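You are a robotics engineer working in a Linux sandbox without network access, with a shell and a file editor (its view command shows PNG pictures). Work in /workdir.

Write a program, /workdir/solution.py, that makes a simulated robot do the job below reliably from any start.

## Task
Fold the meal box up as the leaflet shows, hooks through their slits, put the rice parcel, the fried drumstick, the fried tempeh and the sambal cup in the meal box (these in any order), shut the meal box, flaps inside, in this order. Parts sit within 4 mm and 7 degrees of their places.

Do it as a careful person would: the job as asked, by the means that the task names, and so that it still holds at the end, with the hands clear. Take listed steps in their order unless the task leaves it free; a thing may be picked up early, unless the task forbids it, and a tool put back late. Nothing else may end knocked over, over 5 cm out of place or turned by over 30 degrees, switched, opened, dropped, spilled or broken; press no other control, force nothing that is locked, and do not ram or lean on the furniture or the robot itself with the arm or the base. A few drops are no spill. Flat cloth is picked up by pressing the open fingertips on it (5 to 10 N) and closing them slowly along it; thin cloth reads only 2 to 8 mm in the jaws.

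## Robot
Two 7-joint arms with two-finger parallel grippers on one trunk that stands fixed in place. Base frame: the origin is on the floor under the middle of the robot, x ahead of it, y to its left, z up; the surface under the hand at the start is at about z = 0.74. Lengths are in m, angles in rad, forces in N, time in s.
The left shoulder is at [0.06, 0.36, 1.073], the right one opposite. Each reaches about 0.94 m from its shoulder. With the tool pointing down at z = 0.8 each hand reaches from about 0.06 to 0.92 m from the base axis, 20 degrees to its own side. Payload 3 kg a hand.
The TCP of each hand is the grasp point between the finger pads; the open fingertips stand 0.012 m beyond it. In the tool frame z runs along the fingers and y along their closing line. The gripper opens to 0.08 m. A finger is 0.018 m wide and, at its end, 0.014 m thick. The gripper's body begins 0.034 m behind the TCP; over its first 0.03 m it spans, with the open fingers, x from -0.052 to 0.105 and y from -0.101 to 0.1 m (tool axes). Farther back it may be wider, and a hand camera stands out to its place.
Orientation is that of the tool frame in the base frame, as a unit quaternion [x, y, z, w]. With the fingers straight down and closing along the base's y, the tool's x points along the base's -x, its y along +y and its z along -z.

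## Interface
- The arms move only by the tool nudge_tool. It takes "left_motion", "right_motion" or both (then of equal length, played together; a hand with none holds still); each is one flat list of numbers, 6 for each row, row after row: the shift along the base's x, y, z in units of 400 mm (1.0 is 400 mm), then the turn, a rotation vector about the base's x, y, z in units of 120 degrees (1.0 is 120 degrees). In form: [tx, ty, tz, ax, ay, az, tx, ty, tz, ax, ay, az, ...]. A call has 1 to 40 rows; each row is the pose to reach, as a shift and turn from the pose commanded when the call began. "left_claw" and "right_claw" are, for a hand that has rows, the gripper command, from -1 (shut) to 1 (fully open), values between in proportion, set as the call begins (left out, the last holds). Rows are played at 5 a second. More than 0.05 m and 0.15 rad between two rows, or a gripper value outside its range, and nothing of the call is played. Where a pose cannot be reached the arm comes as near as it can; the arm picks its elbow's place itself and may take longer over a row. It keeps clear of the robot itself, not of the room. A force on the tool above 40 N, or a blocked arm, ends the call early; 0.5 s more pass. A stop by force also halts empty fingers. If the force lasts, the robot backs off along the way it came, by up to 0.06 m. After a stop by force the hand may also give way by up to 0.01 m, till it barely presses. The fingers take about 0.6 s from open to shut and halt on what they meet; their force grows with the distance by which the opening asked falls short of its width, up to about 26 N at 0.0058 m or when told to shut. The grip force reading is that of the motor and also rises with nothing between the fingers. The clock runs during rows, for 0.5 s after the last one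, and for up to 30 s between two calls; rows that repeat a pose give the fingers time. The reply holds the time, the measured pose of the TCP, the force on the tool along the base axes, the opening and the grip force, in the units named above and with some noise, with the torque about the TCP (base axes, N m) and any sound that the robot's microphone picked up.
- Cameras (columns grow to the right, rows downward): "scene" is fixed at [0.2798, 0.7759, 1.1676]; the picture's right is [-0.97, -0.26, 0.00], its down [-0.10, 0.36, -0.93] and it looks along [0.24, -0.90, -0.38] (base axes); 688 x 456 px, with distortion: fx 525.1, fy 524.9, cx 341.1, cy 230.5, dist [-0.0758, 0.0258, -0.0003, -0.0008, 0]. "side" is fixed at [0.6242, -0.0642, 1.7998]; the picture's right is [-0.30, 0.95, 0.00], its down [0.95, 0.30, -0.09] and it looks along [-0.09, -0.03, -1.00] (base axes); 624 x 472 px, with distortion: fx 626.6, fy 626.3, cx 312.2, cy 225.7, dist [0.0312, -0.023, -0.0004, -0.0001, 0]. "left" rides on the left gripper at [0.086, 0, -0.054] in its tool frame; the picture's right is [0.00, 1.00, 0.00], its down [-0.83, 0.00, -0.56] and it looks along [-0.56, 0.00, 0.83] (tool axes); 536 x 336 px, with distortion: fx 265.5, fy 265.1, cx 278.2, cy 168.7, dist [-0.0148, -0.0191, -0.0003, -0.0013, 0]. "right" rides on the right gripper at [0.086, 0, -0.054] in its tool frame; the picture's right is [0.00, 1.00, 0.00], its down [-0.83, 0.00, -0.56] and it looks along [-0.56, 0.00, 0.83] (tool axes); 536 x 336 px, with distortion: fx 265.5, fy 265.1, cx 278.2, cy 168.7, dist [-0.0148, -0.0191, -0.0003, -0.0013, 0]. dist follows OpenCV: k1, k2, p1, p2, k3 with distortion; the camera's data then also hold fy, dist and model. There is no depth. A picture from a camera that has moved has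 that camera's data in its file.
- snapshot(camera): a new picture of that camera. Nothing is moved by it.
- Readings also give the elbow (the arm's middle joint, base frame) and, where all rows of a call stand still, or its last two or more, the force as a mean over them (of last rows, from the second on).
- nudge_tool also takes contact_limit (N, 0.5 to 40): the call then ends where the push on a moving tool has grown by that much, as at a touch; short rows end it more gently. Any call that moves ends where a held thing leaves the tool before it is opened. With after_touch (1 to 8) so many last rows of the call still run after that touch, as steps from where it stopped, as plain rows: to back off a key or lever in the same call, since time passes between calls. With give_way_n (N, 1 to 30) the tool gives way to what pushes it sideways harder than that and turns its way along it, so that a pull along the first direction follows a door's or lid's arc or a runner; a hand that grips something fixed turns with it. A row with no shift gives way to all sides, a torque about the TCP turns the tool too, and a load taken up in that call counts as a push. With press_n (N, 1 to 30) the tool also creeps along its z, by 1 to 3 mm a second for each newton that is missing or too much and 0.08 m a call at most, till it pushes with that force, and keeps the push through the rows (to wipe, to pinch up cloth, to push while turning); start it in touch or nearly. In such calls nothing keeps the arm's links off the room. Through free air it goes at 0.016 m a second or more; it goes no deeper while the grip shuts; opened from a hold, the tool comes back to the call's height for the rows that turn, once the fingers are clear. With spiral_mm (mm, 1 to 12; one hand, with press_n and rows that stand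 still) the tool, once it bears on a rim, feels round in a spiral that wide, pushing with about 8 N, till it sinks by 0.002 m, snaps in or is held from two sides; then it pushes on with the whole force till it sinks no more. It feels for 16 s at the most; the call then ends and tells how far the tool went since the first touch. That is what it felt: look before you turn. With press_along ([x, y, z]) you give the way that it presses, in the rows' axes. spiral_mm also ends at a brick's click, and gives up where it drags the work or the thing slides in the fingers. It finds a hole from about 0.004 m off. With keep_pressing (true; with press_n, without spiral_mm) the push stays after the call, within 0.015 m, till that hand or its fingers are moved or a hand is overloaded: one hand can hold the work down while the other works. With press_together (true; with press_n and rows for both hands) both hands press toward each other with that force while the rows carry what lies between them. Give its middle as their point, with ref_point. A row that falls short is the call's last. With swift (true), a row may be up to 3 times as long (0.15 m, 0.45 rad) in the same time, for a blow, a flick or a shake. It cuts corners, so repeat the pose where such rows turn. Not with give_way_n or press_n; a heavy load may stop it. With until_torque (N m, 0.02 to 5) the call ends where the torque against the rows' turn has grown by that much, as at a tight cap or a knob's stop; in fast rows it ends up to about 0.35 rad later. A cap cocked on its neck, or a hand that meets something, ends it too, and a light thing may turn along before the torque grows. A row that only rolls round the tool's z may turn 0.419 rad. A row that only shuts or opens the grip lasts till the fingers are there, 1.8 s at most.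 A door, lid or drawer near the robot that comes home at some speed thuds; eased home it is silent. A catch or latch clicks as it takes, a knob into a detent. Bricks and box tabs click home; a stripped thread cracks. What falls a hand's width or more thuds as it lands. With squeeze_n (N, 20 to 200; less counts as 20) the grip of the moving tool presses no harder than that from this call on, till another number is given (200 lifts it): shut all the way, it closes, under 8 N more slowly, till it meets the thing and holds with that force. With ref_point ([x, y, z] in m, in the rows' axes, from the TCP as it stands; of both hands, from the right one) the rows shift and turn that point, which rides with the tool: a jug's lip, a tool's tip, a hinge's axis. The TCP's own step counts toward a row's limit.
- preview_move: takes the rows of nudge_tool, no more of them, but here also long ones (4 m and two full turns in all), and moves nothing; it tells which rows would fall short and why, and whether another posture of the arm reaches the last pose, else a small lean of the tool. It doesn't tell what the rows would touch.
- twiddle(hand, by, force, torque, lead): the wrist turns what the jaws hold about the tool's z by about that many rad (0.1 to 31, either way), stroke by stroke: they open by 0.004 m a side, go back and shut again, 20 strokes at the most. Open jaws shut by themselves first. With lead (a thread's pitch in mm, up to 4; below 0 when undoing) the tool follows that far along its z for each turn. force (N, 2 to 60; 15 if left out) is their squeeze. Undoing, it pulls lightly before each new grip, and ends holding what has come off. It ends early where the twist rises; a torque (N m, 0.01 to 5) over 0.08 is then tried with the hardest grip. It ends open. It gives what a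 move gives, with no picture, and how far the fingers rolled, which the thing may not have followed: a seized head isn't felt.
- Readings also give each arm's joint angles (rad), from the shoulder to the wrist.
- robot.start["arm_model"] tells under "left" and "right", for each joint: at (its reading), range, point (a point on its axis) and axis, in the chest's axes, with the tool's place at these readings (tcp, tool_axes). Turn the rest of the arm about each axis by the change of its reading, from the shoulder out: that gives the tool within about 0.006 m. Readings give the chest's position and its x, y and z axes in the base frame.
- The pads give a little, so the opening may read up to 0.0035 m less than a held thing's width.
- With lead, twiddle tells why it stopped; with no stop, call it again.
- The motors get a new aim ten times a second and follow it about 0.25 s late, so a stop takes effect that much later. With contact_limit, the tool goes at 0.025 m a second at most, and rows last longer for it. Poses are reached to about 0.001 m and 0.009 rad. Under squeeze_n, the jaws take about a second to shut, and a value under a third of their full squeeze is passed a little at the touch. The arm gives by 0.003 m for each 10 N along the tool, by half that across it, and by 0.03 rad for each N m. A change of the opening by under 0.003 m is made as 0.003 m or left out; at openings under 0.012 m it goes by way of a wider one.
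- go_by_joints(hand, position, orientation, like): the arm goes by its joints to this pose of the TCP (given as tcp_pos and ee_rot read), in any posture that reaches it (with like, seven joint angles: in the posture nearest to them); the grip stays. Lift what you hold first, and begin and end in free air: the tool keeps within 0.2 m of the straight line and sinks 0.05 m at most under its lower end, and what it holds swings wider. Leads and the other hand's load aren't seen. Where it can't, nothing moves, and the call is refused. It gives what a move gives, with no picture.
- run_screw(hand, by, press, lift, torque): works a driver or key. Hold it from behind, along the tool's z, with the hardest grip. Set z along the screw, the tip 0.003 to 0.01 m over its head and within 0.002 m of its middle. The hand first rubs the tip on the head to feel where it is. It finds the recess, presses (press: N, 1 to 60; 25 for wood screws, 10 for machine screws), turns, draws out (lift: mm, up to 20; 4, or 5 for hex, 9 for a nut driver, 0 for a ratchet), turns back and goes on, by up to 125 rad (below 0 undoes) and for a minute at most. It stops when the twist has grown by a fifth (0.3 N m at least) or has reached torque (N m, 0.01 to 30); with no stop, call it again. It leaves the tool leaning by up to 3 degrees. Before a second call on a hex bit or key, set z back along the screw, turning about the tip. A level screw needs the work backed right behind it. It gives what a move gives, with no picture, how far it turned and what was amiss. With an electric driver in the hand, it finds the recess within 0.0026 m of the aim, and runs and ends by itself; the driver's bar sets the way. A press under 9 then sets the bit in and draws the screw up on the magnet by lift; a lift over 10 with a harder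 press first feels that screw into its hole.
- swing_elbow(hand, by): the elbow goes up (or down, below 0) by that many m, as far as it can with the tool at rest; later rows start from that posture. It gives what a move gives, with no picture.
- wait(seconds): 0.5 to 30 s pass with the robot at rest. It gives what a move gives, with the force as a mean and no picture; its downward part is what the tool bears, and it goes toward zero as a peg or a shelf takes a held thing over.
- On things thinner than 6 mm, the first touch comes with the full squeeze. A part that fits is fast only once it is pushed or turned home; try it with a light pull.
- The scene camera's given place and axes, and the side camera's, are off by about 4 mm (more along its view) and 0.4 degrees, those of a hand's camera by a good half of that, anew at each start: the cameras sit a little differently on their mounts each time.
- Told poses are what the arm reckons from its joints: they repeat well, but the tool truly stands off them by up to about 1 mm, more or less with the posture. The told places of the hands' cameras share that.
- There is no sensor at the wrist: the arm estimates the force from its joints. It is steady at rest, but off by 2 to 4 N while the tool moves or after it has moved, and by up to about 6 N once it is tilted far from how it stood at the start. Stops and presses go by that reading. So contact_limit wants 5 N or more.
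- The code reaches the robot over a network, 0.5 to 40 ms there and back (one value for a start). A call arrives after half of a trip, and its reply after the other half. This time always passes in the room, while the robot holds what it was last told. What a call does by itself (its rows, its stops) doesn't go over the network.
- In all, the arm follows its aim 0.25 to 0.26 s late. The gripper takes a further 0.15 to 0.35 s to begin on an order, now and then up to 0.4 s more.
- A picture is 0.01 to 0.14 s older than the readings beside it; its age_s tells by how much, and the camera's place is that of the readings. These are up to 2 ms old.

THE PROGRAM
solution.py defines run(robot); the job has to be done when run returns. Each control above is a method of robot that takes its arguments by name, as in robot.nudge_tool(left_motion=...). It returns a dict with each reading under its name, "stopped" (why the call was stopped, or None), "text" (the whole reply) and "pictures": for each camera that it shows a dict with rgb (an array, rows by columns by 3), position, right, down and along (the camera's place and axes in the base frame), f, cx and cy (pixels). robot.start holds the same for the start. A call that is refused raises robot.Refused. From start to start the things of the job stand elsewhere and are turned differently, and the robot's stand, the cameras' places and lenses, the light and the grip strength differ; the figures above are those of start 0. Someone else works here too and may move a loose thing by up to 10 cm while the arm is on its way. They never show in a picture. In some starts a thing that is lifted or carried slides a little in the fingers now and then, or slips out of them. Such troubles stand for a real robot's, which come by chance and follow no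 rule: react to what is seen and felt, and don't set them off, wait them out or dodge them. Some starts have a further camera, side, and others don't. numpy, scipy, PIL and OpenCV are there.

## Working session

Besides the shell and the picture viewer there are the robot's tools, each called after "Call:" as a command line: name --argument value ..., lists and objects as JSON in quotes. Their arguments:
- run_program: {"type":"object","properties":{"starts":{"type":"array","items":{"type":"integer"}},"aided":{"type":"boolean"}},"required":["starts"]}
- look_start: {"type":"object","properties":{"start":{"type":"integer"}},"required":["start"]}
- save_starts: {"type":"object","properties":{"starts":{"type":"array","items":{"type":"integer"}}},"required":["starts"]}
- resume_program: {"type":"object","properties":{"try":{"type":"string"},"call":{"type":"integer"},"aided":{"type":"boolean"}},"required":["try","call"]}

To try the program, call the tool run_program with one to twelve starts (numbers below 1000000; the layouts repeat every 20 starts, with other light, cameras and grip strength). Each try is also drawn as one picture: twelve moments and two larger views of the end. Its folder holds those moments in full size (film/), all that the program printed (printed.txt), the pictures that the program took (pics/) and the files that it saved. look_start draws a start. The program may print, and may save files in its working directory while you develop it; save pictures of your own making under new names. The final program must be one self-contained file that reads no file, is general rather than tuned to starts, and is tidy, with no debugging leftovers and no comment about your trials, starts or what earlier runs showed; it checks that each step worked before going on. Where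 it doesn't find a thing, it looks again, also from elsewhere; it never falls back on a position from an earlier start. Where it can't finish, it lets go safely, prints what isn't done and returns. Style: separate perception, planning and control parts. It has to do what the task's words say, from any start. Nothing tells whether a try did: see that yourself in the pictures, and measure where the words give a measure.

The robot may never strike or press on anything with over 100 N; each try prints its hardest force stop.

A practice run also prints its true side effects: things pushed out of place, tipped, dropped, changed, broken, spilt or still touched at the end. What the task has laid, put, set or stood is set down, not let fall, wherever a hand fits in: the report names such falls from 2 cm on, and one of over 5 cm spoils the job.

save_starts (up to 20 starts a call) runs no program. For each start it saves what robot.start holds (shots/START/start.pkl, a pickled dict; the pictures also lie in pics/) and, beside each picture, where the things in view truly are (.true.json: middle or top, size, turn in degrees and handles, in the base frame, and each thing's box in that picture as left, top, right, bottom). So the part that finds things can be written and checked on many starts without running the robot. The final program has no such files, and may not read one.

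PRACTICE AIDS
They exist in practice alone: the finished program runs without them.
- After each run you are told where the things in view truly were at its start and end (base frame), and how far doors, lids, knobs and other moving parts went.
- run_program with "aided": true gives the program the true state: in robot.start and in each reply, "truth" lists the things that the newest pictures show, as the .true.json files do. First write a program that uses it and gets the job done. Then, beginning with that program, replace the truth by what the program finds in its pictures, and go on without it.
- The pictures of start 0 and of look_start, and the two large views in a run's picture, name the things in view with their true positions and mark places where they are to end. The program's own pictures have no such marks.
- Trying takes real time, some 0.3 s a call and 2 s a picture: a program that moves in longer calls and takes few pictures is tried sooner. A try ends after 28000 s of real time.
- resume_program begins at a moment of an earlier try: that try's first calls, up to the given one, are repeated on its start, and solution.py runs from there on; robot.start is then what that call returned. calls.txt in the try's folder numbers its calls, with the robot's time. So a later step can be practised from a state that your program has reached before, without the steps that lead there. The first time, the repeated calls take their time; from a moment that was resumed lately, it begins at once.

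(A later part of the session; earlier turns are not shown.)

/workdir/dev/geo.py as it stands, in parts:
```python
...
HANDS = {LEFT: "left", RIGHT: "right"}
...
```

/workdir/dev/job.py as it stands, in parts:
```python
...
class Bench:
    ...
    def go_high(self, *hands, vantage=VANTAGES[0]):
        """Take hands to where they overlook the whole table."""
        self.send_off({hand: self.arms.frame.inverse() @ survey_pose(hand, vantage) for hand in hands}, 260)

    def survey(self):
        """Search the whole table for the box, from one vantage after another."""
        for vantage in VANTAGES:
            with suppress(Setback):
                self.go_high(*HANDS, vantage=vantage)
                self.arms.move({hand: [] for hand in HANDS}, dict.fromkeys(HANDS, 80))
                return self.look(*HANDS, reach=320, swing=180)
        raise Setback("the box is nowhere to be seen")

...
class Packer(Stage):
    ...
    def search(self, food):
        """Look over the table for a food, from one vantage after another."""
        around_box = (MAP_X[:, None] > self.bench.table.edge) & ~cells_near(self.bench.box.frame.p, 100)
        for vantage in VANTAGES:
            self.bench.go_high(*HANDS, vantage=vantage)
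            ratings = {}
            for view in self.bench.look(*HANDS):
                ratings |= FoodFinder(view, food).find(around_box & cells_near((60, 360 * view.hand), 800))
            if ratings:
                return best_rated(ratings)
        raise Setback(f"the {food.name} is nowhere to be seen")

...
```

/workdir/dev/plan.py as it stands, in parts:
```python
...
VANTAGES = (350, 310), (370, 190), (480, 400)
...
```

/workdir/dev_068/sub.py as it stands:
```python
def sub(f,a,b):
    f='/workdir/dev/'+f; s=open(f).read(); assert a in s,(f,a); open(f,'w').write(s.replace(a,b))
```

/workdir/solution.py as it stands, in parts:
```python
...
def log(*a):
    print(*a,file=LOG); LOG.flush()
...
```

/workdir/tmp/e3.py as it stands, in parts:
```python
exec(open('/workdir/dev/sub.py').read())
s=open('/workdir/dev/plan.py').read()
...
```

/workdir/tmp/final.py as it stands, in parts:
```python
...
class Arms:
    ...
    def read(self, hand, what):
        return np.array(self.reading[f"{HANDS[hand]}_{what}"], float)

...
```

View /workdir/tmp/a.png

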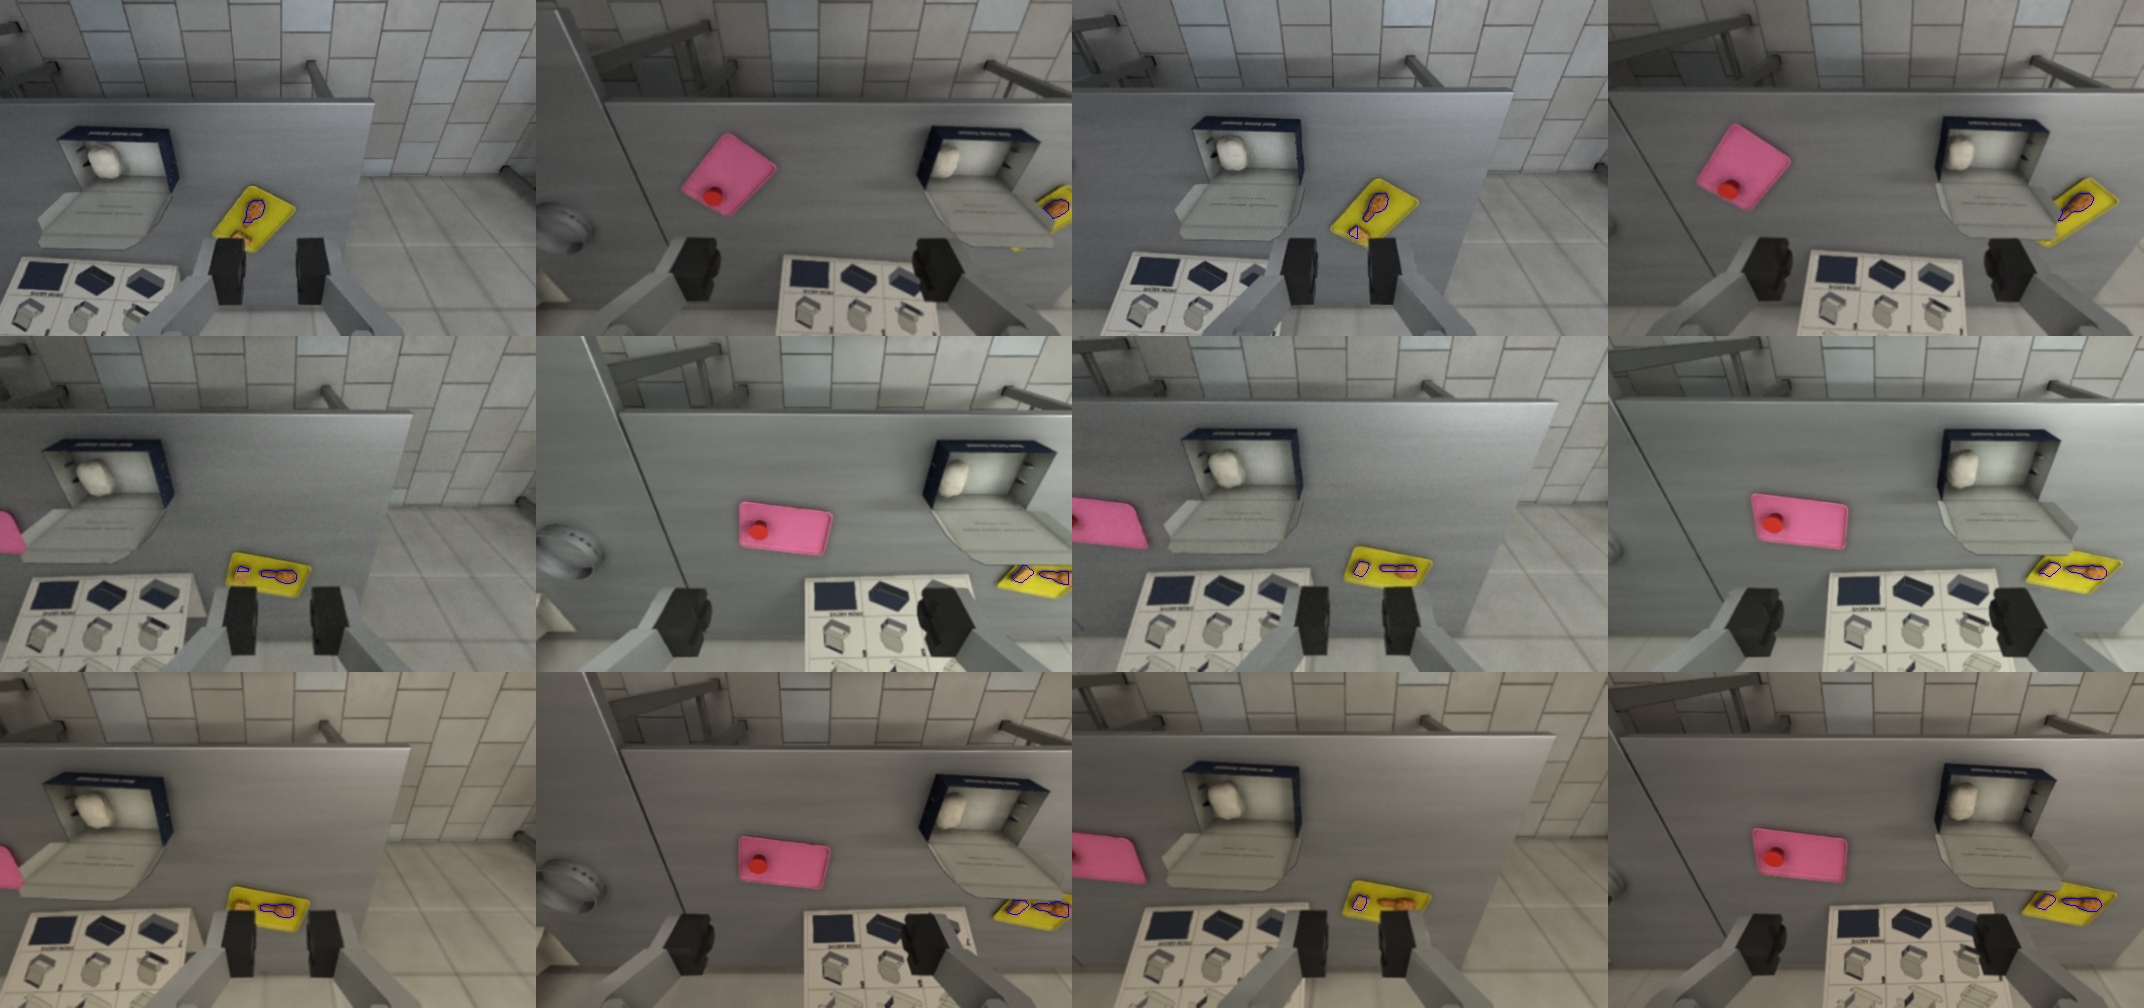

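```bash
cd /workdir && sed -n 1,140p dev/plan.py
```

```text
# ======================================================================================
# Planning. With the lid toward the robot, the side x > 0 of the box is the left hand's,
# so a hand's number (+1 or -1) also names its side.
# ======================================================================================

FINGER_HALF_WIDTH = 9
POINTING_DOWN = np.diag([1.0, -1.0, -1.0])
VANTAGES = (350, 310), (370, 190), (480, 400)
EASY_POSTURE = vec(0, -0.5, 0.1, 2.4, 0, 1.2, 0)

# For each food, in the order of packing: how far along it the fingers grip, about where they set it down,
# and in which directions they then push it, as they cannot let go of it next to a wall.
GRIPS = {RICE: -4, TEMPEH: 0, DRUMSTICK: -20, CUP: 0}
SPOTS = {RICE: (29, 4), TEMPEH: (-21, 4), DRUMSTICK: (-35, -23), CUP: (10, -33)}
SHOVES = (RICE, 0), (RICE, 90), (TEMPEH, 0), (TEMPEH, 90), (DRUMSTICK, 180)

# Stages for tucking_pose that take the folded flap in over the front wall, for each opening of the fingers.
# These have to open step by step, or the lid would wedge between them as it comes level.
LOWERING = {56: ((70, -49.5, 66.5), (75, -52.5, 63)), 60: ((75.5, -52.5, 63), (80, -54.2, 61.5)),
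            64: ((80.5, -56, 61.5), (84, -59, 61)), 73: ((84, -68, 61),)}


def hand_axes(azimuth, pitch=0):
    """Fingers down with the camera toward azimuth, then pitched so that the camera sinks."""
    return turn("z", azimuth) @ turn("y", pitch) @ POINTING_DOWN


def outward(hand):
    return 90 - 90 * hand


def from_shoulder(hand, point):
    return point[:2] - vec(60, 360 * hand)


def bearing(hand, point):
    return heading(from_shoulder(hand, point))


def wrist_turn(hand, pose):
    """Roughly how far the last joint is from the middle of its range, for a pose in the base frame."""
    _, _, z, w = Rotation.from_matrix(pose.R @ POINTING_DOWN).as_quat()
    return wrap(2 * heading((w, z)) - 180 + 45 * hand - bearing(hand, pose.p))


def strain(hand, pose):
    """How near a pose in the base frame takes the arm to its limits, which lie at 1."""
    reach = np.linalg.norm(from_shoulder(hand, pose.p))
    return max(abs(wrist_turn(hand, pose)) / 155, reach / 790, -hand * pose.p[1] / 250)


def elbow_spread(hand, frame, wide=False):
    """The posture that keeps an arm's wrist out of the other's way, for a box at frame.

    Wide suits an arm that holds the blank while the other works nearer to the robot.
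    """
    own_side = np.clip(hand * frame.p[1] / 150, 0, 1.1)
    return 0.9 + 0.9 * own_side if wide else 0.3 + 0.5 * own_side


def interpolate(hand, start, way):
    """Rows of allowed size through base-frame waypoints, turning the way round that the wrist can."""
    rows = []
    for goal in way:
        twist = wrist_turn(hand, goal) - wrist_turn(hand, start) + bearing(hand, goal.p) - bearing(hand, start.p)
        tilt = Rotation.from_matrix(turn("z", -twist) @ goal.R @ start.R.T).as_rotvec()
        swing = abs(np.radians(twist)) + np.linalg.norm(tilt)
        need = max(max(np.linalg.norm(goal.p - start.p), 50 * swing) / (goal.speed / 5), swing / 0.145)
        count = max(1, int(np.ceil(need - 1e-6)))
        for t in np.arange(1, count + 1) / count:
            axes = turn("z", twist * t) @ Rotation.from_rotvec(tilt * t).as_matrix() @ start.R
            rows.append(Pose(start.p + (goal.p - start.p) * t, axes))
        start = goal
    return rows or [start]


def pushing(point, azimuth, lean=0, camera=-1):
    """The fingers' leading edge at point, pushing toward azimuth with their narrow faces.

    A positive lean puts the wrist ahead of the fingertips. The camera leads (+1) or trails (-1).
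    """
    axes = hand_axes(azimuth + 90 - 90 * camera, camera * lean)
    return Pose(vec(*point) - axes @ (FINGER_HALF_WIDTH * camera, 0, TIP), axes)


def lookout(side, height=260, out=170):
    return Pose((out * side, 0, height), hand_axes(outward(side), 10))


def calibration_poses(hand):
    """Places from which one camera sees the blank from three sides, from near and from far."""
    return [Pose((x * hand, y, z), hand_axes(outward(hand) + swing * hand, pitch)) for x, y, z, swing, pitch in
            ((-20, 75, 200, 110, 0), (-20, -75, 200, -110, 0), (70, -80, 150, 0, 0), (170, 110, 200, 0, 10))]


def survey_pose(hand, vantage):
    """In the base frame: high over the table, looking across it."""
    x, y = vantage
    return Pose((x, y * hand, TABLE + 420), hand_axes(180))


def roomiest(table, outline, yaw, near, inset=70):
    """The place close to near at which an outline, turned by yaw, keeps clear of the other things."""
    xs, ys = np.meshgrid(table.edge + np.arange(inset, 131, 5), np.arange(-250, 251, 5))
    places = np.column_stack([xs.ravel(), ys.ravel()])
    crowding = np.maximum(20 - table.room_at(places[:, None] + outline @ turn("z", yaw)[:2, :2].T), 0)
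    cost = np.sum(crowding ** 2, axis=1) + np.sum((places - near) ** 2, axis=1) / 100
    return flat_pose(*places[cost.argmin()], TABLE, yaw)


def folding_place(table):
    """The lid hangs over the table's edge but the hooks do not, and the fingers have room round the blank."""
    outline = vec(*[(share * np.interp(y, (-145, -95, -15), (140, 170, 175)), y)
                    for share in steps(-1, 1, 0.25) for y in steps(-145, 100, 16)])
    return roomiest(table, outline, 90, (table.edge + np.clip(520 - table.edge, 115, 130), 0), inset=100)


def tipping_place(table, frame):
    """Far enough from the table's edge for the back wall to bear on the table."""
    return frame.shifted(max(table.edge + 115 - frame.p[0], 0))


def packing_place(table, frame):
    """The lid is away from the robot, with room for a hand between it and the leaflet."""
    return flat_pose(table.edge + 100, frame.p[1], TABLE, -90)


def holding_pose(hand, y):
    """The open fingers pressed on the floor of the blank."""
    return Pose((55 * hand, y, TIP - 7), hand_axes(outward(hand), 4))


def plan_slide(table, box, goal):
    """A hand, where it is to press on the blank, and the places through which it can so take it toward goal."""
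    frame = box.frame
    swing, path = wrap(goal.yaw - frame.yaw), [frame]
    if abs(swing) > 16:
        for by in steps(0, swing, 8)[:-1]:
            path.append(roomiest(table, RIM[::6, 1:3], frame.yaw + by, (0.8 * path[-1].p + 0.2 * goal.p)[:2]))
    path = (path + [goal])[:15]
```

```bash
cd /workdir && cp -r dev dev_069 && python3 - <<'EOF'
exec(open('dev/sub.py').read())
sub('job.py','''        """Look over the table for a food, from one vantage after another."""
''','''        """Look over the table for a food, from far enough forward for the fingers not to hide the trays."""
''')
sub('job.py','''        for vantage in VANTAGES:
            self.bench.go_high(*HANDS, vantage=vantage)
            ratings = {}''','''        for x, y in VANTAGES:
            self.bench.go_high(*HANDS, vantage=(x + 85, y))
            ratings = {}''')
EOF
python3 dev/mk.py && python3 dev/fake.py 10 | tail -5 && timeout 550 dev/K | head -40
```

```text
The meal box is folded, filled and shut.
calls 268 pics 103 time 613.7
L0 e340 at [470.   0.] slides 1 t648
    26 arms -3.00 (22, 5, 6) t637
L1 e340 at [470.  -5.] slides 1 t664
    26 arms -3.00 (22, 5, 6) t653
L2 e440 at [555.   0.] slides 2 t685
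    26 arms -3.00 (22, 5, 6) t674
L3 e340 at [470.   0.] slides 1 t655
    26 arms -3.00 (22, 5, 6) t644
L4 e340 at [470.   0.] slides 2 t699
    26 arms -3.00 (22, 5, 6) t688
L5 e440 at [555.   0.] slides 2 t682
    26 arms -3.00 (22, 5, 6) t671
L6 e340 at [ 470. -120.] slides 2 t697
    2 rlim -0.04 q4=2.95 t100
    6 rjump -0.35 q5 t185
    7 rlim -0.11 q4=3.03 t201
    8 rlim -0.05 q4=2.97 t216
    20 rlim -0.02 q4=2.94 t595
    26 arms -3.00 (22, 5, 6) t688
L7 e340 at [470.   0.] slides 2 t683
    26 arms -3.00 (22, 5, 6) t672
L8 e440 at [555.   0.] slides 1 t658
    26 arms -3.00 (22, 5, 6) t647
L9 e340 at [470.   0.] slides 1 t653
    26 arms -3.00 (22, 5, 6) t643
L10 e440 at [555. -90.] slides 1 t652
    26 arms -3.00 (22, 5, 6) t643
L11 e340 at [ 455. -135.] slides 2 t703
    1 relbow -15.05 [ -80. -132. 1261.] t69
    2 arms -9.00 (16, 4, 5) t76; rlim -0.08 q4=3.00 t103
    6 rjump -0.24 q1 t189
    7 rjump -0.55 q3 t206; rlim -0.17 q4=3.09 t206
    8 rjump -0.05 q5 t221; rlim -0.10 q4=3.02 t221
    17 rjump -0.09 q5 t479
    20 rlim -0.03 q4=2.94 t600
    26 arms -3.00 (22, 5, 6) t694
L12 e440 at [555.  50.] slides 1 t640
    26 arms -3.00 (22, 6, 5) t631
L13 e390 at [ 515. -130.] slides 2 t681
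    26 arms -3.00 (22, 5, 6) t670
```

```bash
cd /workdir && cat dev/ctl.py; cat dev/dbg.py | head -120
```

```text
# ======================================================================================
# Control
# ======================================================================================

class Setback(Exception):
    """A move was cut short, or a check showed that a step has not worked."""


class Arms:
    """Plays waypoints, given in a movable work frame, on both arms."""

    def __init__(self, robot):
        self.robot = robot
        self.frame = Pose((0, 0, TABLE))
        self.reading = robot.wait(seconds=0.5)
        self.offsets = {hand: np.zeros(3) for hand in HANDS}
        self.commanded = {hand: self.measured(hand) for hand in HANDS}
        self.clicks = 0
        self.still = True

    def read(self, hand, what):
        return np.array(self.reading[f"{HANDS[hand]}_{what}"], float)

    def measured(self, hand):
        return Pose(1000 * self.read(hand, "tcp_pos") + self.offsets[hand],
                    Rotation.from_quat(self.read(hand, "ee_rot")).as_matrix())

    def correct(self, hand, by):
        """Take it from now on that a hand stands so far from where its arm reckons."""
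        self.offsets[hand] += by
        self.commanded[hand] = self.commanded[hand].shifted(*by)

    def pose(self, hand):
        return self.frame.inverse() @ self.measured(hand)

    def aim(self, hand):
        return (self.frame.inverse() @ self.commanded[hand]).at(FAST)

    def gap(self, hand):
        return 1000 * float(self.read(hand, "finger_gap"))

    def wait(self, seconds):
        self.reading = self.robot.wait(seconds=float(np.clip(seconds, 0.5, 30)))
        self.still = True

    def go(self, hand, *way, gap=None, **options):
        self.move({hand: way}, {} if gap is None else {hand: gap}, **options)

    def pinch(self, hand):
        """Shut the fingers on a piece of card."""
        self.go(hand, gap=0)
        st(self, f'pinched {self.gap(hand):.2f}', hand)  #DEV
        if not 0.3 < self.gap(hand) < 6:
            raise Setback("the fingers have missed the card")

    def move(self, ways, gaps=None, carrying=False, **options):
        """Move the hands together along their waypoints, with their openings set at the outset."""
        paths = {hand: interpolate(hand, self.commanded[hand], [self.frame @ pose for pose in way])
                 for hand, way in ways.items()}
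        count = max(map(len, paths.values()))
        paths = {hand: path + path[-1:] * (count - len(path)) for hand, path in paths.items()}
        standing, done = dict(self.commanded), 0
        while done < count:
            stop = self.play({hand: path[done:done + 40] for hand, path in paths.items()}, gaps or {}, options)
            if not stop:
                done += 40
            elif "left the tool" not in stop and "contact_limit" in options:
                return
            elif "left the tool" in stop and not carrying:
                # Two open fingers on the card count as holding it, so that letting go of it stops the move.
                done += int(re.search(r"row (\d+)", stop)[1]) - 1
                paths = {hand: paths.get(hand, [standing[hand]] * count) for hand in HANDS}
            else:
                raise Setback(f"a move was {stop}")

    def play(self, paths, gaps, options):
        """One call of the robot; returns why it was stopped, if it was."""
        call = dict(options)
        for hand, path in paths.items():
            origin, rows = self.commanded[hand], []
            for pose in path:
                rows += list((pose.p - origin.p) / 400)
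                rows += list(Rotation.from_matrix(pose.R @ origin.R.T).as_rotvec() / np.radians(120))
            call[f"{HANDS[hand]}_motion"] = [float(value) for value in rows]
            if hand in gaps:
                call[f"{HANDS[hand]}_claw"] = float(np.clip(gaps[hand] / 40 - 1, -1, 1))
        try:
            self.reading = self.robot.nudge_tool(**call)
        except self.robot.Refused as refusal:
            raise Setback(f"a move was refused: {refusal}")
        self.still = False
        self.clicks += self.reading["text"].count("click")
        trace_text(self)  #DEV
        if self.reading["stopped"]:
            self.commanded = {hand: self.measured(hand) for hand in HANDS}
            return self.reading["stopped"]
        self.commanded.update({hand: path[-1] for hand, path in paths.items()})
        short = [hand for hand in paths if f"{HANDS[hand]} hand out of reach" in self.reading["text"]]
        if short:
            log('SHORT', [(h, self.aim(h).p, self.pose(h).p, self.reading[HANDS[h] + '_joint angles']) for h in short])  #DEV
            self.commanded.update({hand: self.measured(hand) for hand in short})
            raise Setback("an arm fell short of its pose")

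    def go_by_joints(self, hand, pose, like):
        """In free air: to a pose in the base frame, in the posture nearest to these joint angles."""
        try:
            self.reading = self.robot.go_by_joints(
                hand=HANDS[hand], position=((pose.p - self.offsets[hand]) / 1000).tolist(),
                orientation=Rotation.from_matrix(pose.R).as_quat().tolist(), like=like.tolist())
        except self.robot.Refused as refusal:
            raise Setback(f"a move was refused: {refusal}")
        self.still = False
        trace_text(self)  #DEV
        self.commanded[hand] = pose
        if self.reading["stopped"] or np.linalg.norm(self.measured(hand).p - pose.p) > 3:
            self.commanded = {each: self.measured(each) for each in HANDS}
            raise Setback("an arm fell short of its pose")

    def settle(self, hand, spread):
        """In free air: swing the elbow out or in, till the third joint leads the first by spread."""
        for _ in range(3):
            joints = self.read(hand, "joint angles")
            lack = spread - (joints[2] - joints[0])
            if abs(lack) < 0.3:
                break
            self.go_by_joints(hand, self.commanded[hand], joints + 0.6 * lack * vec(-1, 0, 1, 0, 0, 0, 0))
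np.set_printoptions(precision=1, suppress=True, linewidth=200)
LOG=open('log.txt','w')
def log(*a):
    print(*a,file=LOG); LOG.flush()
SH={'meal box':'box','left wall':'LW','right wall':'RW','front wall':'FW','back wall':'BW','lid':'LID','tuck flap':'TF','left lid wing':'LWG','right lid wing':'RWG'}
for a in('front','back'):
    for b in('left','right'):
        SH[f'{a} {b} corner tab']=(a[0]+b[0]).upper()+'T'; SH[f'{a} {b} hook']=(a[0]+b[0]).upper()+'H'
def truth(r): return {SH.get(t['name'].replace('meal box ',''),t['name']):t for t in r.get('truth',[])}
SEEN={}
JL=open('joints.txt','w')
def pz(P): return (P.p.tolist(),P.R.tolist())
def trace_text(A):
    TR.update(truth(A.reading))
    print(A.reading['time'],*[A.reading[n+k] for n in HANDS.values() for k in('_joint angles','_elbow')],file=JL); JL.flush()
    for l in A.reading['text'].split('\n'):
        if (not l.startswith(('time','left','right','chest')) or ':' not in l or ' hand ' in l) and 'stops so far' not in l: log('   !!',l[:150])
def st(A,tag,*hs):
    T=truth(A.reading); b=T.get('box')
    new={k:T[k]['now'] for k in sorted(T) if abs(T[k].get('now',0)-SEEN.get(k,0))>0.7}
    log(tag,A.reading['time'],*[f"{HANDS[h][0]}{A.pose(h).p-A.aim(h).p} F{(A.read(h,'contact_force')@A.frame.R).round()}" for h in hs],
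        f"| {A.frame.inverse().apply(1000*vec(*b['centre'])).round()} {wrap(b['yaw']-A.frame.yaw):.0f} t{b['tilt']}" if b else '',' '.join(f"{k}={v:g}" for k,v in new.items()))
    SEEN.update(new)
def js(A): log([(A.reading[n+'_joint angles'],A.reading[n+'_elbow']) for n in HANDS.values()])
LR={1:'R',-1:'L'}; FB={-1:'F',1:'B'}
TN={'lid':'LID','tuck':'TF'}
for s_ in(1,-1):
    TN['side',s_]=LR[s_]+'W'; TN['wing',s_]=LR[s_]+'WG'; TN['wall',s_]=FB[s_]+'W'
    for e_ in(1,-1): TN['tab',s_,e_]=FB[e_]+LR[s_]+'T'; TN['hook',s_,e_]=FB[e_]+LR[s_]+'H'
LOOKS=open('looks.txt','w'); VIEWS=[]; TR={}
def trace_edge(s): log('edge',[(int(MAP_X[i]),round(float(s[i]),2)) for i in np.flatnonzero((s>.3)&(s==ndimage.maximum_filter1d(s,9)))])
def trace_view(J,hand,reply,parts):
    TR.update(truth(J.arms.reading)); TR.update(truth(reply)); p=reply['pictures'][HANDS[hand]]
    VIEWS.append(dict(hand=hand,off=J.arms.offsets[hand].tolist(),t=J.arms.reading['time'],pos=list(map(float,p['position'])),arms={h:(pz(J.arms.measured(h)),J.arms.gap(h)) for h in HANDS}))
def true_frame():
    b=TR['box']; yaw=b['yaw']
    ax=[heading(TR[k]['axis'])-o for k,o in(('LW',90),('RW',-90),('FW',180),('BW',0),('LID',0)) if k in TR]
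    ax=[a for a in ax if abs(wrap(a-yaw))<1]
    if ax: yaw+=wrap(ax[0]-yaw)*0.8
    return flat_pose(b['centre'][0]*1000,b['centre'][1]*1000,740,yaw)
def bz(b): return b and (b.frame.p.tolist(),float(b.frame.yaw),{k:float(v) for k,v in b.angles.items()})
def trace_look(J,views,box,scans):
    rec=dict(views=VIEWS[-len(views):],prior=bz(J.box),box=bz(box),scans=scans,mounts={h:pz(m) for h,m in J.mounts.items()})
    s=f"LOOK{len(VIEWS)} {VIEWS[-1]['t']} {''.join(HANDS[v.hand][0] for v in views)}"
    if box: s+=f" {box.frame.p[:2]} {box.frame.yaw:.1f} a{agreement(views,box):.2f}"
    if 'box' in TR:
        F=true_frame(); rec['true']=bz(Box(F,{k:TR.get(n,{}).get('now',0) for k,n in TN.items()}))
        if box:
            s+=f" err{F.inverse().apply(box.frame.p)[:2]} {wrap(box.frame.yaw-F.yaw):.1f} "
            s+=' '.join(f"{n}={box.angles[k]:.0f}/{TR[n]['now']:.0f}" for k,n in TN.items() if n in TR and (k in(scans or()) or abs(box.angles[k]-TR[n]['now'])>max(3,300/PANELS[k].length)))
    elif box: s+=' '+' '.join(f"{TN[k]}={box.angles[k]:.0f}" for k in scans or())
    log(s); print(repr(rec),file=LOOKS); LOOKS.flush()
def true_food(food):
    t=TR.get(food.name)
    return t and flat_pose(*(1000*vec(*t['centre'][:2])),1000*t['foot_top_z'][0],t['yaw']+90*(food is TEMPEH)+180*(food is DRUMSTICK))
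def ferr(food,p):
    T=true_food(food); return f"err{T.inverse().apply(p.p)} {wrap(p.yaw-T.yaw,food.period):.0f}" if T else f"{p.p} {p.yaw:.0f}"
def trace_food(F,poses):
    P=sorted(poses,key=lambda p:-F.merit(p)-.2*F.on_tray(p))
    log(f'  food{len(VIEWS)}',F.food.name[-6:],*([ferr(F.food,P[0])] if P else []),*[f"{F.merit(p):.2f}{'t'*F.on_tray(p)}" for p in P[:2]])
def trace_held(P,F,hand,nominal,seen):
    log('  held nominal',ferr(F.food,nominal),f'{F.merit(nominal):.2f} seen',ferr(F.food,seen),f'{F.merit(seen):.2f} tilt',TR.get(F.food.name,{}).get('tilt'),f'gap {P.arms.gap(hand):.1f}')
def trace_stock(P):
    log('  stock',*[f"{f.name[-6:]} {p.p[:2].round()} {p.yaw:.0f} {ferr(f,P.bench.box.frame@p) if TR else ''} t{TR.get(f.name,{}).get('tilt')};" for f,p in P.packed.items()])
TASKS=open('tasks.txt','w'); ALL=[]
def stages():
    S=[getattr(getattr(t.act,'func',t.act),'__self__',None) for t in ALL]
    return [s for s in S if isinstance(s,Folder)][0],[s for s in S if isinstance(s,Packer)][0]
def trace_task(task,B,attempt):
    A=B.arms; F,P=stages(); log(f"== {ALL.index(task)} {task.aim} {'RETRY '*(attempt>{1:9,13:3}.get(ALL.index(task),0))}{A.reading['time']}")
    print(repr(dict(n=ALL.index(task),t=A.reading['time'],cmd={h:pz(p) for h,p in A.commanded.items()},box=bz(B.box),mounts={h:pz(m) for h,m in B.mounts.items()},holder=B.holder,off={h:o.tolist() for h,o in A.offsets.items()},
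        edge=B.table and int(B.table.edge),place=F.place and pz(F.place),rise={h:float(r) for h,r in F.rise.items()},packed={f.name:pz(p) for f,p in P.packed.items()})),file=TASKS); TASKS.flush()
RESUME=[]; LAST=99
def trace_start(B,tasks):
    ALL.extend(tasks)
    if not RESUME: return tasks[:LAST]
    R=min(RESUME,key=lambda r:abs(r['t']+.5-B.arms.reading['time'])); F,P=stages(); mk=lambda t:Pose(t[0],np.array(t[1])); b=R['box']
    B.arms.commanded={h:mk(t) for h,t in R['cmd'].items()}; B.believe(Box(flat_pose(*b[0],b[1]),b[2])); B.mounts.update({h:mk(m) for h,m in R['mounts'].items()}); B.holder=R['holder']
    B.arms.offsets.update({h:vec(*o) for h,o in R.get('off',{}).items()})
    B.table=Table.__new__(Table); B.table.edge=R['edge']; B.table.room=np.full((400,800),99.); F.place=mk(R['place']); F.rise=R['rise']
    P.packed.update({f:mk(R['packed'][f.name]) for f in SPOTS if f.name in R['packed']})
    return tasks[R['n']:LAST]
def trace_end(B):
    st(B.arms,'end'); B.arms.wait(5); st(B.arms,'end+30')
    for c in('scene','side'):
        with suppress(B.robot.Refused): TR.update(truth(B.robot.snapshot(camera=c)))
    log('END',B.arms.reading['time'],' '.join(f"{n}={TR[n]['now']:g}" for n in TN.values() if n in TR))
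```

```bash
cd /workdir && python3 dev/fin.py && wc solution.py && grep -c "DEV\|log(" solution.py
```

```text
unused [] 1798 lines
 1797  9995 85599 solution.py
2
```

Call:
run_program --starts '[260,261,262,263,264,265,266,267,268,269,270,271]'

```text
start 260: the program ran to its end; ended at 831 s after 519 calls; force stops 0; side effects: none; picture: runs/070_start260/film.png
truly, at the start (base frame, m): meal box middle [0.578, -0.067, 0.741], turned 86.0 degrees; rice parcel middle [0.559, -0.395, 0.76], turned 132.0 degrees; meal box inside top [0.578, -0.067, 0.741], turned 86.0 degrees; fried drumstick middle [0.51, 0.307, 0.759], turned 94.0 degrees; fried tempeh middle [0.601, 0.321, 0.753], turned 80.0 degrees; sambal cup middle [0.626, -0.327, 0.757], turned 136.0 degrees; meal box back left hook middle [0.493, -0.196, 0.741], turned to 0.0 degrees (shut 90.0, open 0.0); meal box left wall middle [0.57, -0.184, 0.741], turned to 0.0 degrees (shut 90.0, open 0.0); meal box back left corner tab middle [0.486, -0.169, 0.741], turned to 0.0 degrees (shut 90.0, open 0.0); pink tray middle [0.587, -0.366, 0.746], turned 136.0 degrees; meal box front left hook middle [0.645, -0.207, 0.741], turned to 0.0 degrees (shut 90.0, open 0.0); meal box front left corner tab middle [0.656, -0.181, 0.741], turned to 0.0 degrees (shut 90.0, open 0.0); meal box back right hook middle [0.511, 0.073, 0.741], turned to 0.0 degrees (shut 90.0, open 0.0); meal box right wall middle [0.586, 0.05, 0.741], turned to 0.0 degrees (shut 90.0, open 0.0); meal box front right hook middle [0.664, 0.063, 0.741], turned to 0.0 degrees (shut 90.0, open 0.0); yellow tray middle [0.536, 0.32, 0.746], turned 86.0 degrees
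truly, at the end (base frame, m): meal box middle [0.45, 0.003, 0.741], turned -89.0 degrees; rice parcel middle [0.466, -0.041, 0.757], turned 84.0 degrees; meal box inside top [0.45, 0.003, 0.741], turned -89.0 degrees; fried drumstick middle [0.447, 0.045, 0.756], turned 87.0 degrees; fried tempeh middle [0.479, 0.005, 0.75], turned 180.0 degrees; sambal cup middle [0.414, -0.02, 0.754], turned 117.0 degrees; meal box right lid wing middle [0.453, -0.082, 0.789], turned to 93.0 degrees (shut 90.0, open 0.0); meal box left lid wing middle [0.449, 0.088, 0.789], turned to 92.8 degrees (shut 90.0, open 0.0); meal box right wall middle [0.451, -0.085, 0.77], turned to 89.7 degrees (shut 90.0, open 0.0); meal box left wall middle [0.448, 0.092, 0.77], turned to 89.6 degrees (shut 90.0, open 0.0); meal box back left corner tab middle [0.487, 0.094, 0.768], turned to 89.7 degrees (shut 90.0, open 0.0); meal box back right corner tab middle [0.491, -0.086, 0.768], turned to 89.7 degrees (shut 90.0, open 0.0); meal box front right corner tab middle [0.412, -0.088, 0.768], turned to 89.6 degrees (shut 90.0, open 0.0); meal box front left corner tab middle [0.408, 0.093, 0.768], turned to 89.6 degrees (shut 90.0, open 0.0); meal box back right hook middle [0.47, -0.082, 0.759], turned to 88.2 degrees (shut 90.0, open 0.0); meal box back left hook middle [0.466, 0.089, 0.759], turned to 88.3 degrees (shut 90.0, open 0.0)
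truly, parts that move: meal box back left hook turns from 90 (shut) to 0 (open) degrees: 0 at the start, -0.2 to 172 on the way, 88.3 at the end; meal box left wall turns from 90 (shut) to 0 (open) degrees: 0 at the start, 0 to 168.5 on the way, 89.6 at the end; meal box back left corner tab turns from 90 (shut) to 0 (open) degrees: 0 at the start, -0.2 to 125.8 on the way, 89.7 at the end; meal box front left hook turns from 90 (shut) to 0 (open) degrees: 0 at the start, -0.1 to 172 on the way, 88.2 at the end; meal box front left corner tab turns from 90 (shut) to 0 (open) degrees: 0 at the start, -0.1 to 90.6 on the way, 89.6 at the end; meal box back right hook turns from 90 (shut) to 0 (open) degrees: 0 at the start, -0.1 to 172 on the way, 88.2 at the end; meal box right wall turns from 90 (shut) to 0 (open) degrees: 0 at the start, 0 to 168.9 on the way, 89.7 at the end; meal box front right hook turns from 90 (shut) to 0 (open) degrees: 0 at the start, -0.1 to 172 on the way, 88 at the end
Setback in trying to fold up the left wall: the wall slipped off the fingers
The meal box is folded, filled and shut.

start 261: the program ran to its end; ended at 862 s after 529 calls; force stops 0; side effects: none; picture: runs/070_start261/film.png
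truly, at the start (base frame, m): meal box middle [0.61, -0.162, 0.741], turned 81.0 degrees; rice parcel middle [0.618, -0.412, 0.76], turned -103.0 degrees; meal box inside top [0.61, -0.162, 0.741], turned 81.0 degrees; fried drumstick middle [0.562, 0.283, 0.759], turned -87.0 degrees; fried tempeh middle [0.471, 0.272, 0.753], turned -101.0 degrees; sambal cup middle [0.525, -0.398, 0.757], turned -99.0 degrees; yellow tray middle [0.536, 0.271, 0.746], turned -95.0 degrees; meal box left lid wing middle [0.424, -0.229, 0.741], turned to 0.0 degrees (shut 90.0, open 0.0); meal box back left hook middle [0.513, -0.283, 0.741], turned to 0.0 degrees (shut 90.0, open 0.0); meal box back left corner tab middle [0.508, -0.256, 0.741], turned to 0.0 degrees (shut 90.0, open 0.0); meal box back right hook middle [0.557, -0.017, 0.741], turned to 0.0 degrees (shut 90.0, open 0.0); meal box back right corner tab middle [0.543, -0.041, 0.741], turned to 0.0 degrees (shut 90.0, open 0.0); meal box left wall middle [0.591, -0.278, 0.741], turned to 0.0 degrees (shut 90.0, open 0.0); pink tray middle [0.579, -0.406, 0.746], turned -99.0 degrees; meal box lid middle [0.439, -0.134, 0.741], turned to -0.0 degrees (shut 90.0, open 0.0); meal box right lid wing middle [0.455, -0.04, 0.741], turned to 0.0 degrees (shut 90.0, open 0.0)
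truly, at the end (base frame, m): meal box middle [0.462, -0.005, 0.741], turned -89.0 degrees; rice parcel middle [0.478, -0.053, 0.757], turned -88.0 degrees; meal box inside top [0.462, -0.005, 0.741], turned -89.0 degrees; fried drumstick middle [0.463, 0.047, 0.756], turned 73.0 degrees; fried tempeh middle [0.491, -0.004, 0.75], turned 1.0 degrees; sambal cup middle [0.429, -0.009, 0.76], turned -124.0 degrees; meal box right lid wing middle [0.466, -0.09, 0.789], turned to 93.2 degrees (shut 90.0, open 0.0); meal box left lid wing middle [0.463, 0.081, 0.789], turned to 93.0 degrees (shut 90.0, open 0.0); meal box right wall middle [0.464, -0.093, 0.77], turned to 89.6 degrees (shut 90.0, open 0.0); meal box left wall middle [0.46, 0.084, 0.77], turned to 89.8 degrees (shut 90.0, open 0.0); meal box back right corner tab middle [0.504, -0.094, 0.768], turned to 89.5 degrees (shut 90.0, open 0.0); meal box back left corner tab middle [0.5, 0.086, 0.768], turned to 89.6 degrees (shut 90.0, open 0.0); meal box front right corner tab middle [0.424, -0.096, 0.768], turned to 89.5 degrees (shut 90.0, open 0.0); meal box front left corner tab middle [0.42, 0.085, 0.768], turned to 89.6 degrees (shut 90.0, open 0.0); meal box back right hook middle [0.482, -0.09, 0.76], turned to 87.3 degrees (shut 90.0, open 0.0); meal box back left hook middle [0.479, 0.081, 0.76], turned to 87.7 degrees (shut 90.0, open 0.0)
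truly, parts that move: meal box left lid wing turns from 90 (shut) to 0 (open) degrees: 0 at the start, -0.2 to 172 on the way, 93 at the end; meal box back left hook turns from 90 (shut) to 0 (open) degrees: 0 at the start, -0.2 to 172 on the way, 87.7 at the end; meal box back left corner tab turns from 90 (shut) to 0 (open) degrees: 0 at the start, -0.2 to 125.4 on the way, 89.6 at the end; meal box back right hook turns from 90 (shut) to 0 (open) degrees: 0 at the start, -0.2 to 172 on the way, 87.3 at the end; meal box back right corner tab turns from 90 (shut) to 0 (open) degrees: 0 at the start, -0.2 to 124.4 on the way, 89.5 at the end; meal box left wall turns from 90 (shut) to 0 (open) degrees: 0 at the start, 0 to 168.1 on the way, 89.8 at the end; meal box lid turns from 90 (shut) to 0 (open) degrees: -0 at the start, -2.6 to 90.4 on the way, 90.4 at the end; meal box right lid wing turns from 90 (shut) to 0 (open) degrees: 0 at the start, -0.1 to 172 on the way, 93.2 at the end
Setback in carrying the sambal cup: a move was stopped in row 5 (right hand): the held thing left the tool; the commanded pose is now the measured one
The meal box is folded, filled and shut.

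start 262: the program ran to its end; ended at 858 s after 528 calls; force stops 0; side effects: none; picture: runs/070_start262/film.png
truly, at the start (base frame, m): meal box middle [0.573, -0.093, 0.741], turned -97.0 degrees; rice parcel middle [0.581, -0.472, 0.76], turned 44.0 degrees; meal box inside top [0.573, -0.093, 0.741], turned -97.0 degrees; fried drumstick middle [0.711, 0.25, 0.759], turned 64.0 degrees; fried tempeh middle [0.797, 0.216, 0.753], turned 50.0 degrees; sambal cup middle [0.652, -0.535, 0.757], turned 48.0 degrees; meal box front left hook middle [0.515, 0.051, 0.741], turned to 0.0 degrees (shut 90.0, open 0.0); meal box front right hook middle [0.481, -0.217, 0.741], turned to 0.0 degrees (shut 90.0, open 0.0); meal box front left corner tab middle [0.503, 0.026, 0.741], turned to 0.0 degrees (shut 90.0, open 0.0); meal box left wall middle [0.588, 0.023, 0.741], turned to 0.0 degrees (shut 90.0, open 0.0); meal box front right corner tab middle [0.475, -0.19, 0.741], turned to 0.0 degrees (shut 90.0, open 0.0); meal box right wall middle [0.558, -0.209, 0.741], turned to 0.0 degrees (shut 90.0, open 0.0); meal box back left hook middle [0.666, 0.031, 0.741], turned to 0.0 degrees (shut 90.0, open 0.0); meal box back left corner tab middle [0.672, 0.004, 0.741], turned to 0.0 degrees (shut 90.0, open 0.0); meal box back right hook middle [0.632, -0.237, 0.741], turned to 0.0 degrees (shut 90.0, open 0.0); yellow tray middle [0.74, 0.248, 0.746], turned 56.0 degrees
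truly, at the end (base frame, m): meal box middle [0.553, 0.003, 0.741], turned -91.0 degrees; rice parcel middle [0.57, -0.045, 0.757], turned 81.0 degrees; meal box inside top [0.553, 0.003, 0.741], turned -91.0 degrees; fried drumstick middle [0.561, 0.054, 0.756], turned 73.0 degrees; fried tempeh middle [0.585, 0.003, 0.75], turned 0.0 degrees; sambal cup middle [0.527, -0.003, 0.754], turned 37.0 degrees; meal box right lid wing middle [0.554, -0.082, 0.789], turned to 91.1 degrees (shut 90.0, open 0.0); meal box left lid wing middle [0.556, 0.089, 0.789], turned to 91.0 degrees (shut 90.0, open 0.0); meal box right wall middle [0.552, -0.085, 0.77], turned to 89.6 degrees (shut 90.0, open 0.0); meal box left wall middle [0.554, 0.092, 0.77], turned to 89.6 degrees (shut 90.0, open 0.0); meal box back right corner tab middle [0.592, -0.087, 0.768], turned to 89.6 degrees (shut 90.0, open 0.0); meal box back left corner tab middle [0.594, 0.093, 0.768], turned to 89.7 degrees (shut 90.0, open 0.0); meal box front left corner tab middle [0.514, 0.094, 0.768], turned to 89.6 degrees (shut 90.0, open 0.0); meal box front right corner tab middle [0.512, -0.086, 0.768], turned to 89.8 degrees (shut 90.0, open 0.0); meal box back right hook middle [0.57, -0.082, 0.759], turned to 88.1 degrees (shut 90.0, open 0.0); meal box back left hook middle [0.572, 0.088, 0.759], turned to 87.5 degrees (shut 90.0, open 0.0)
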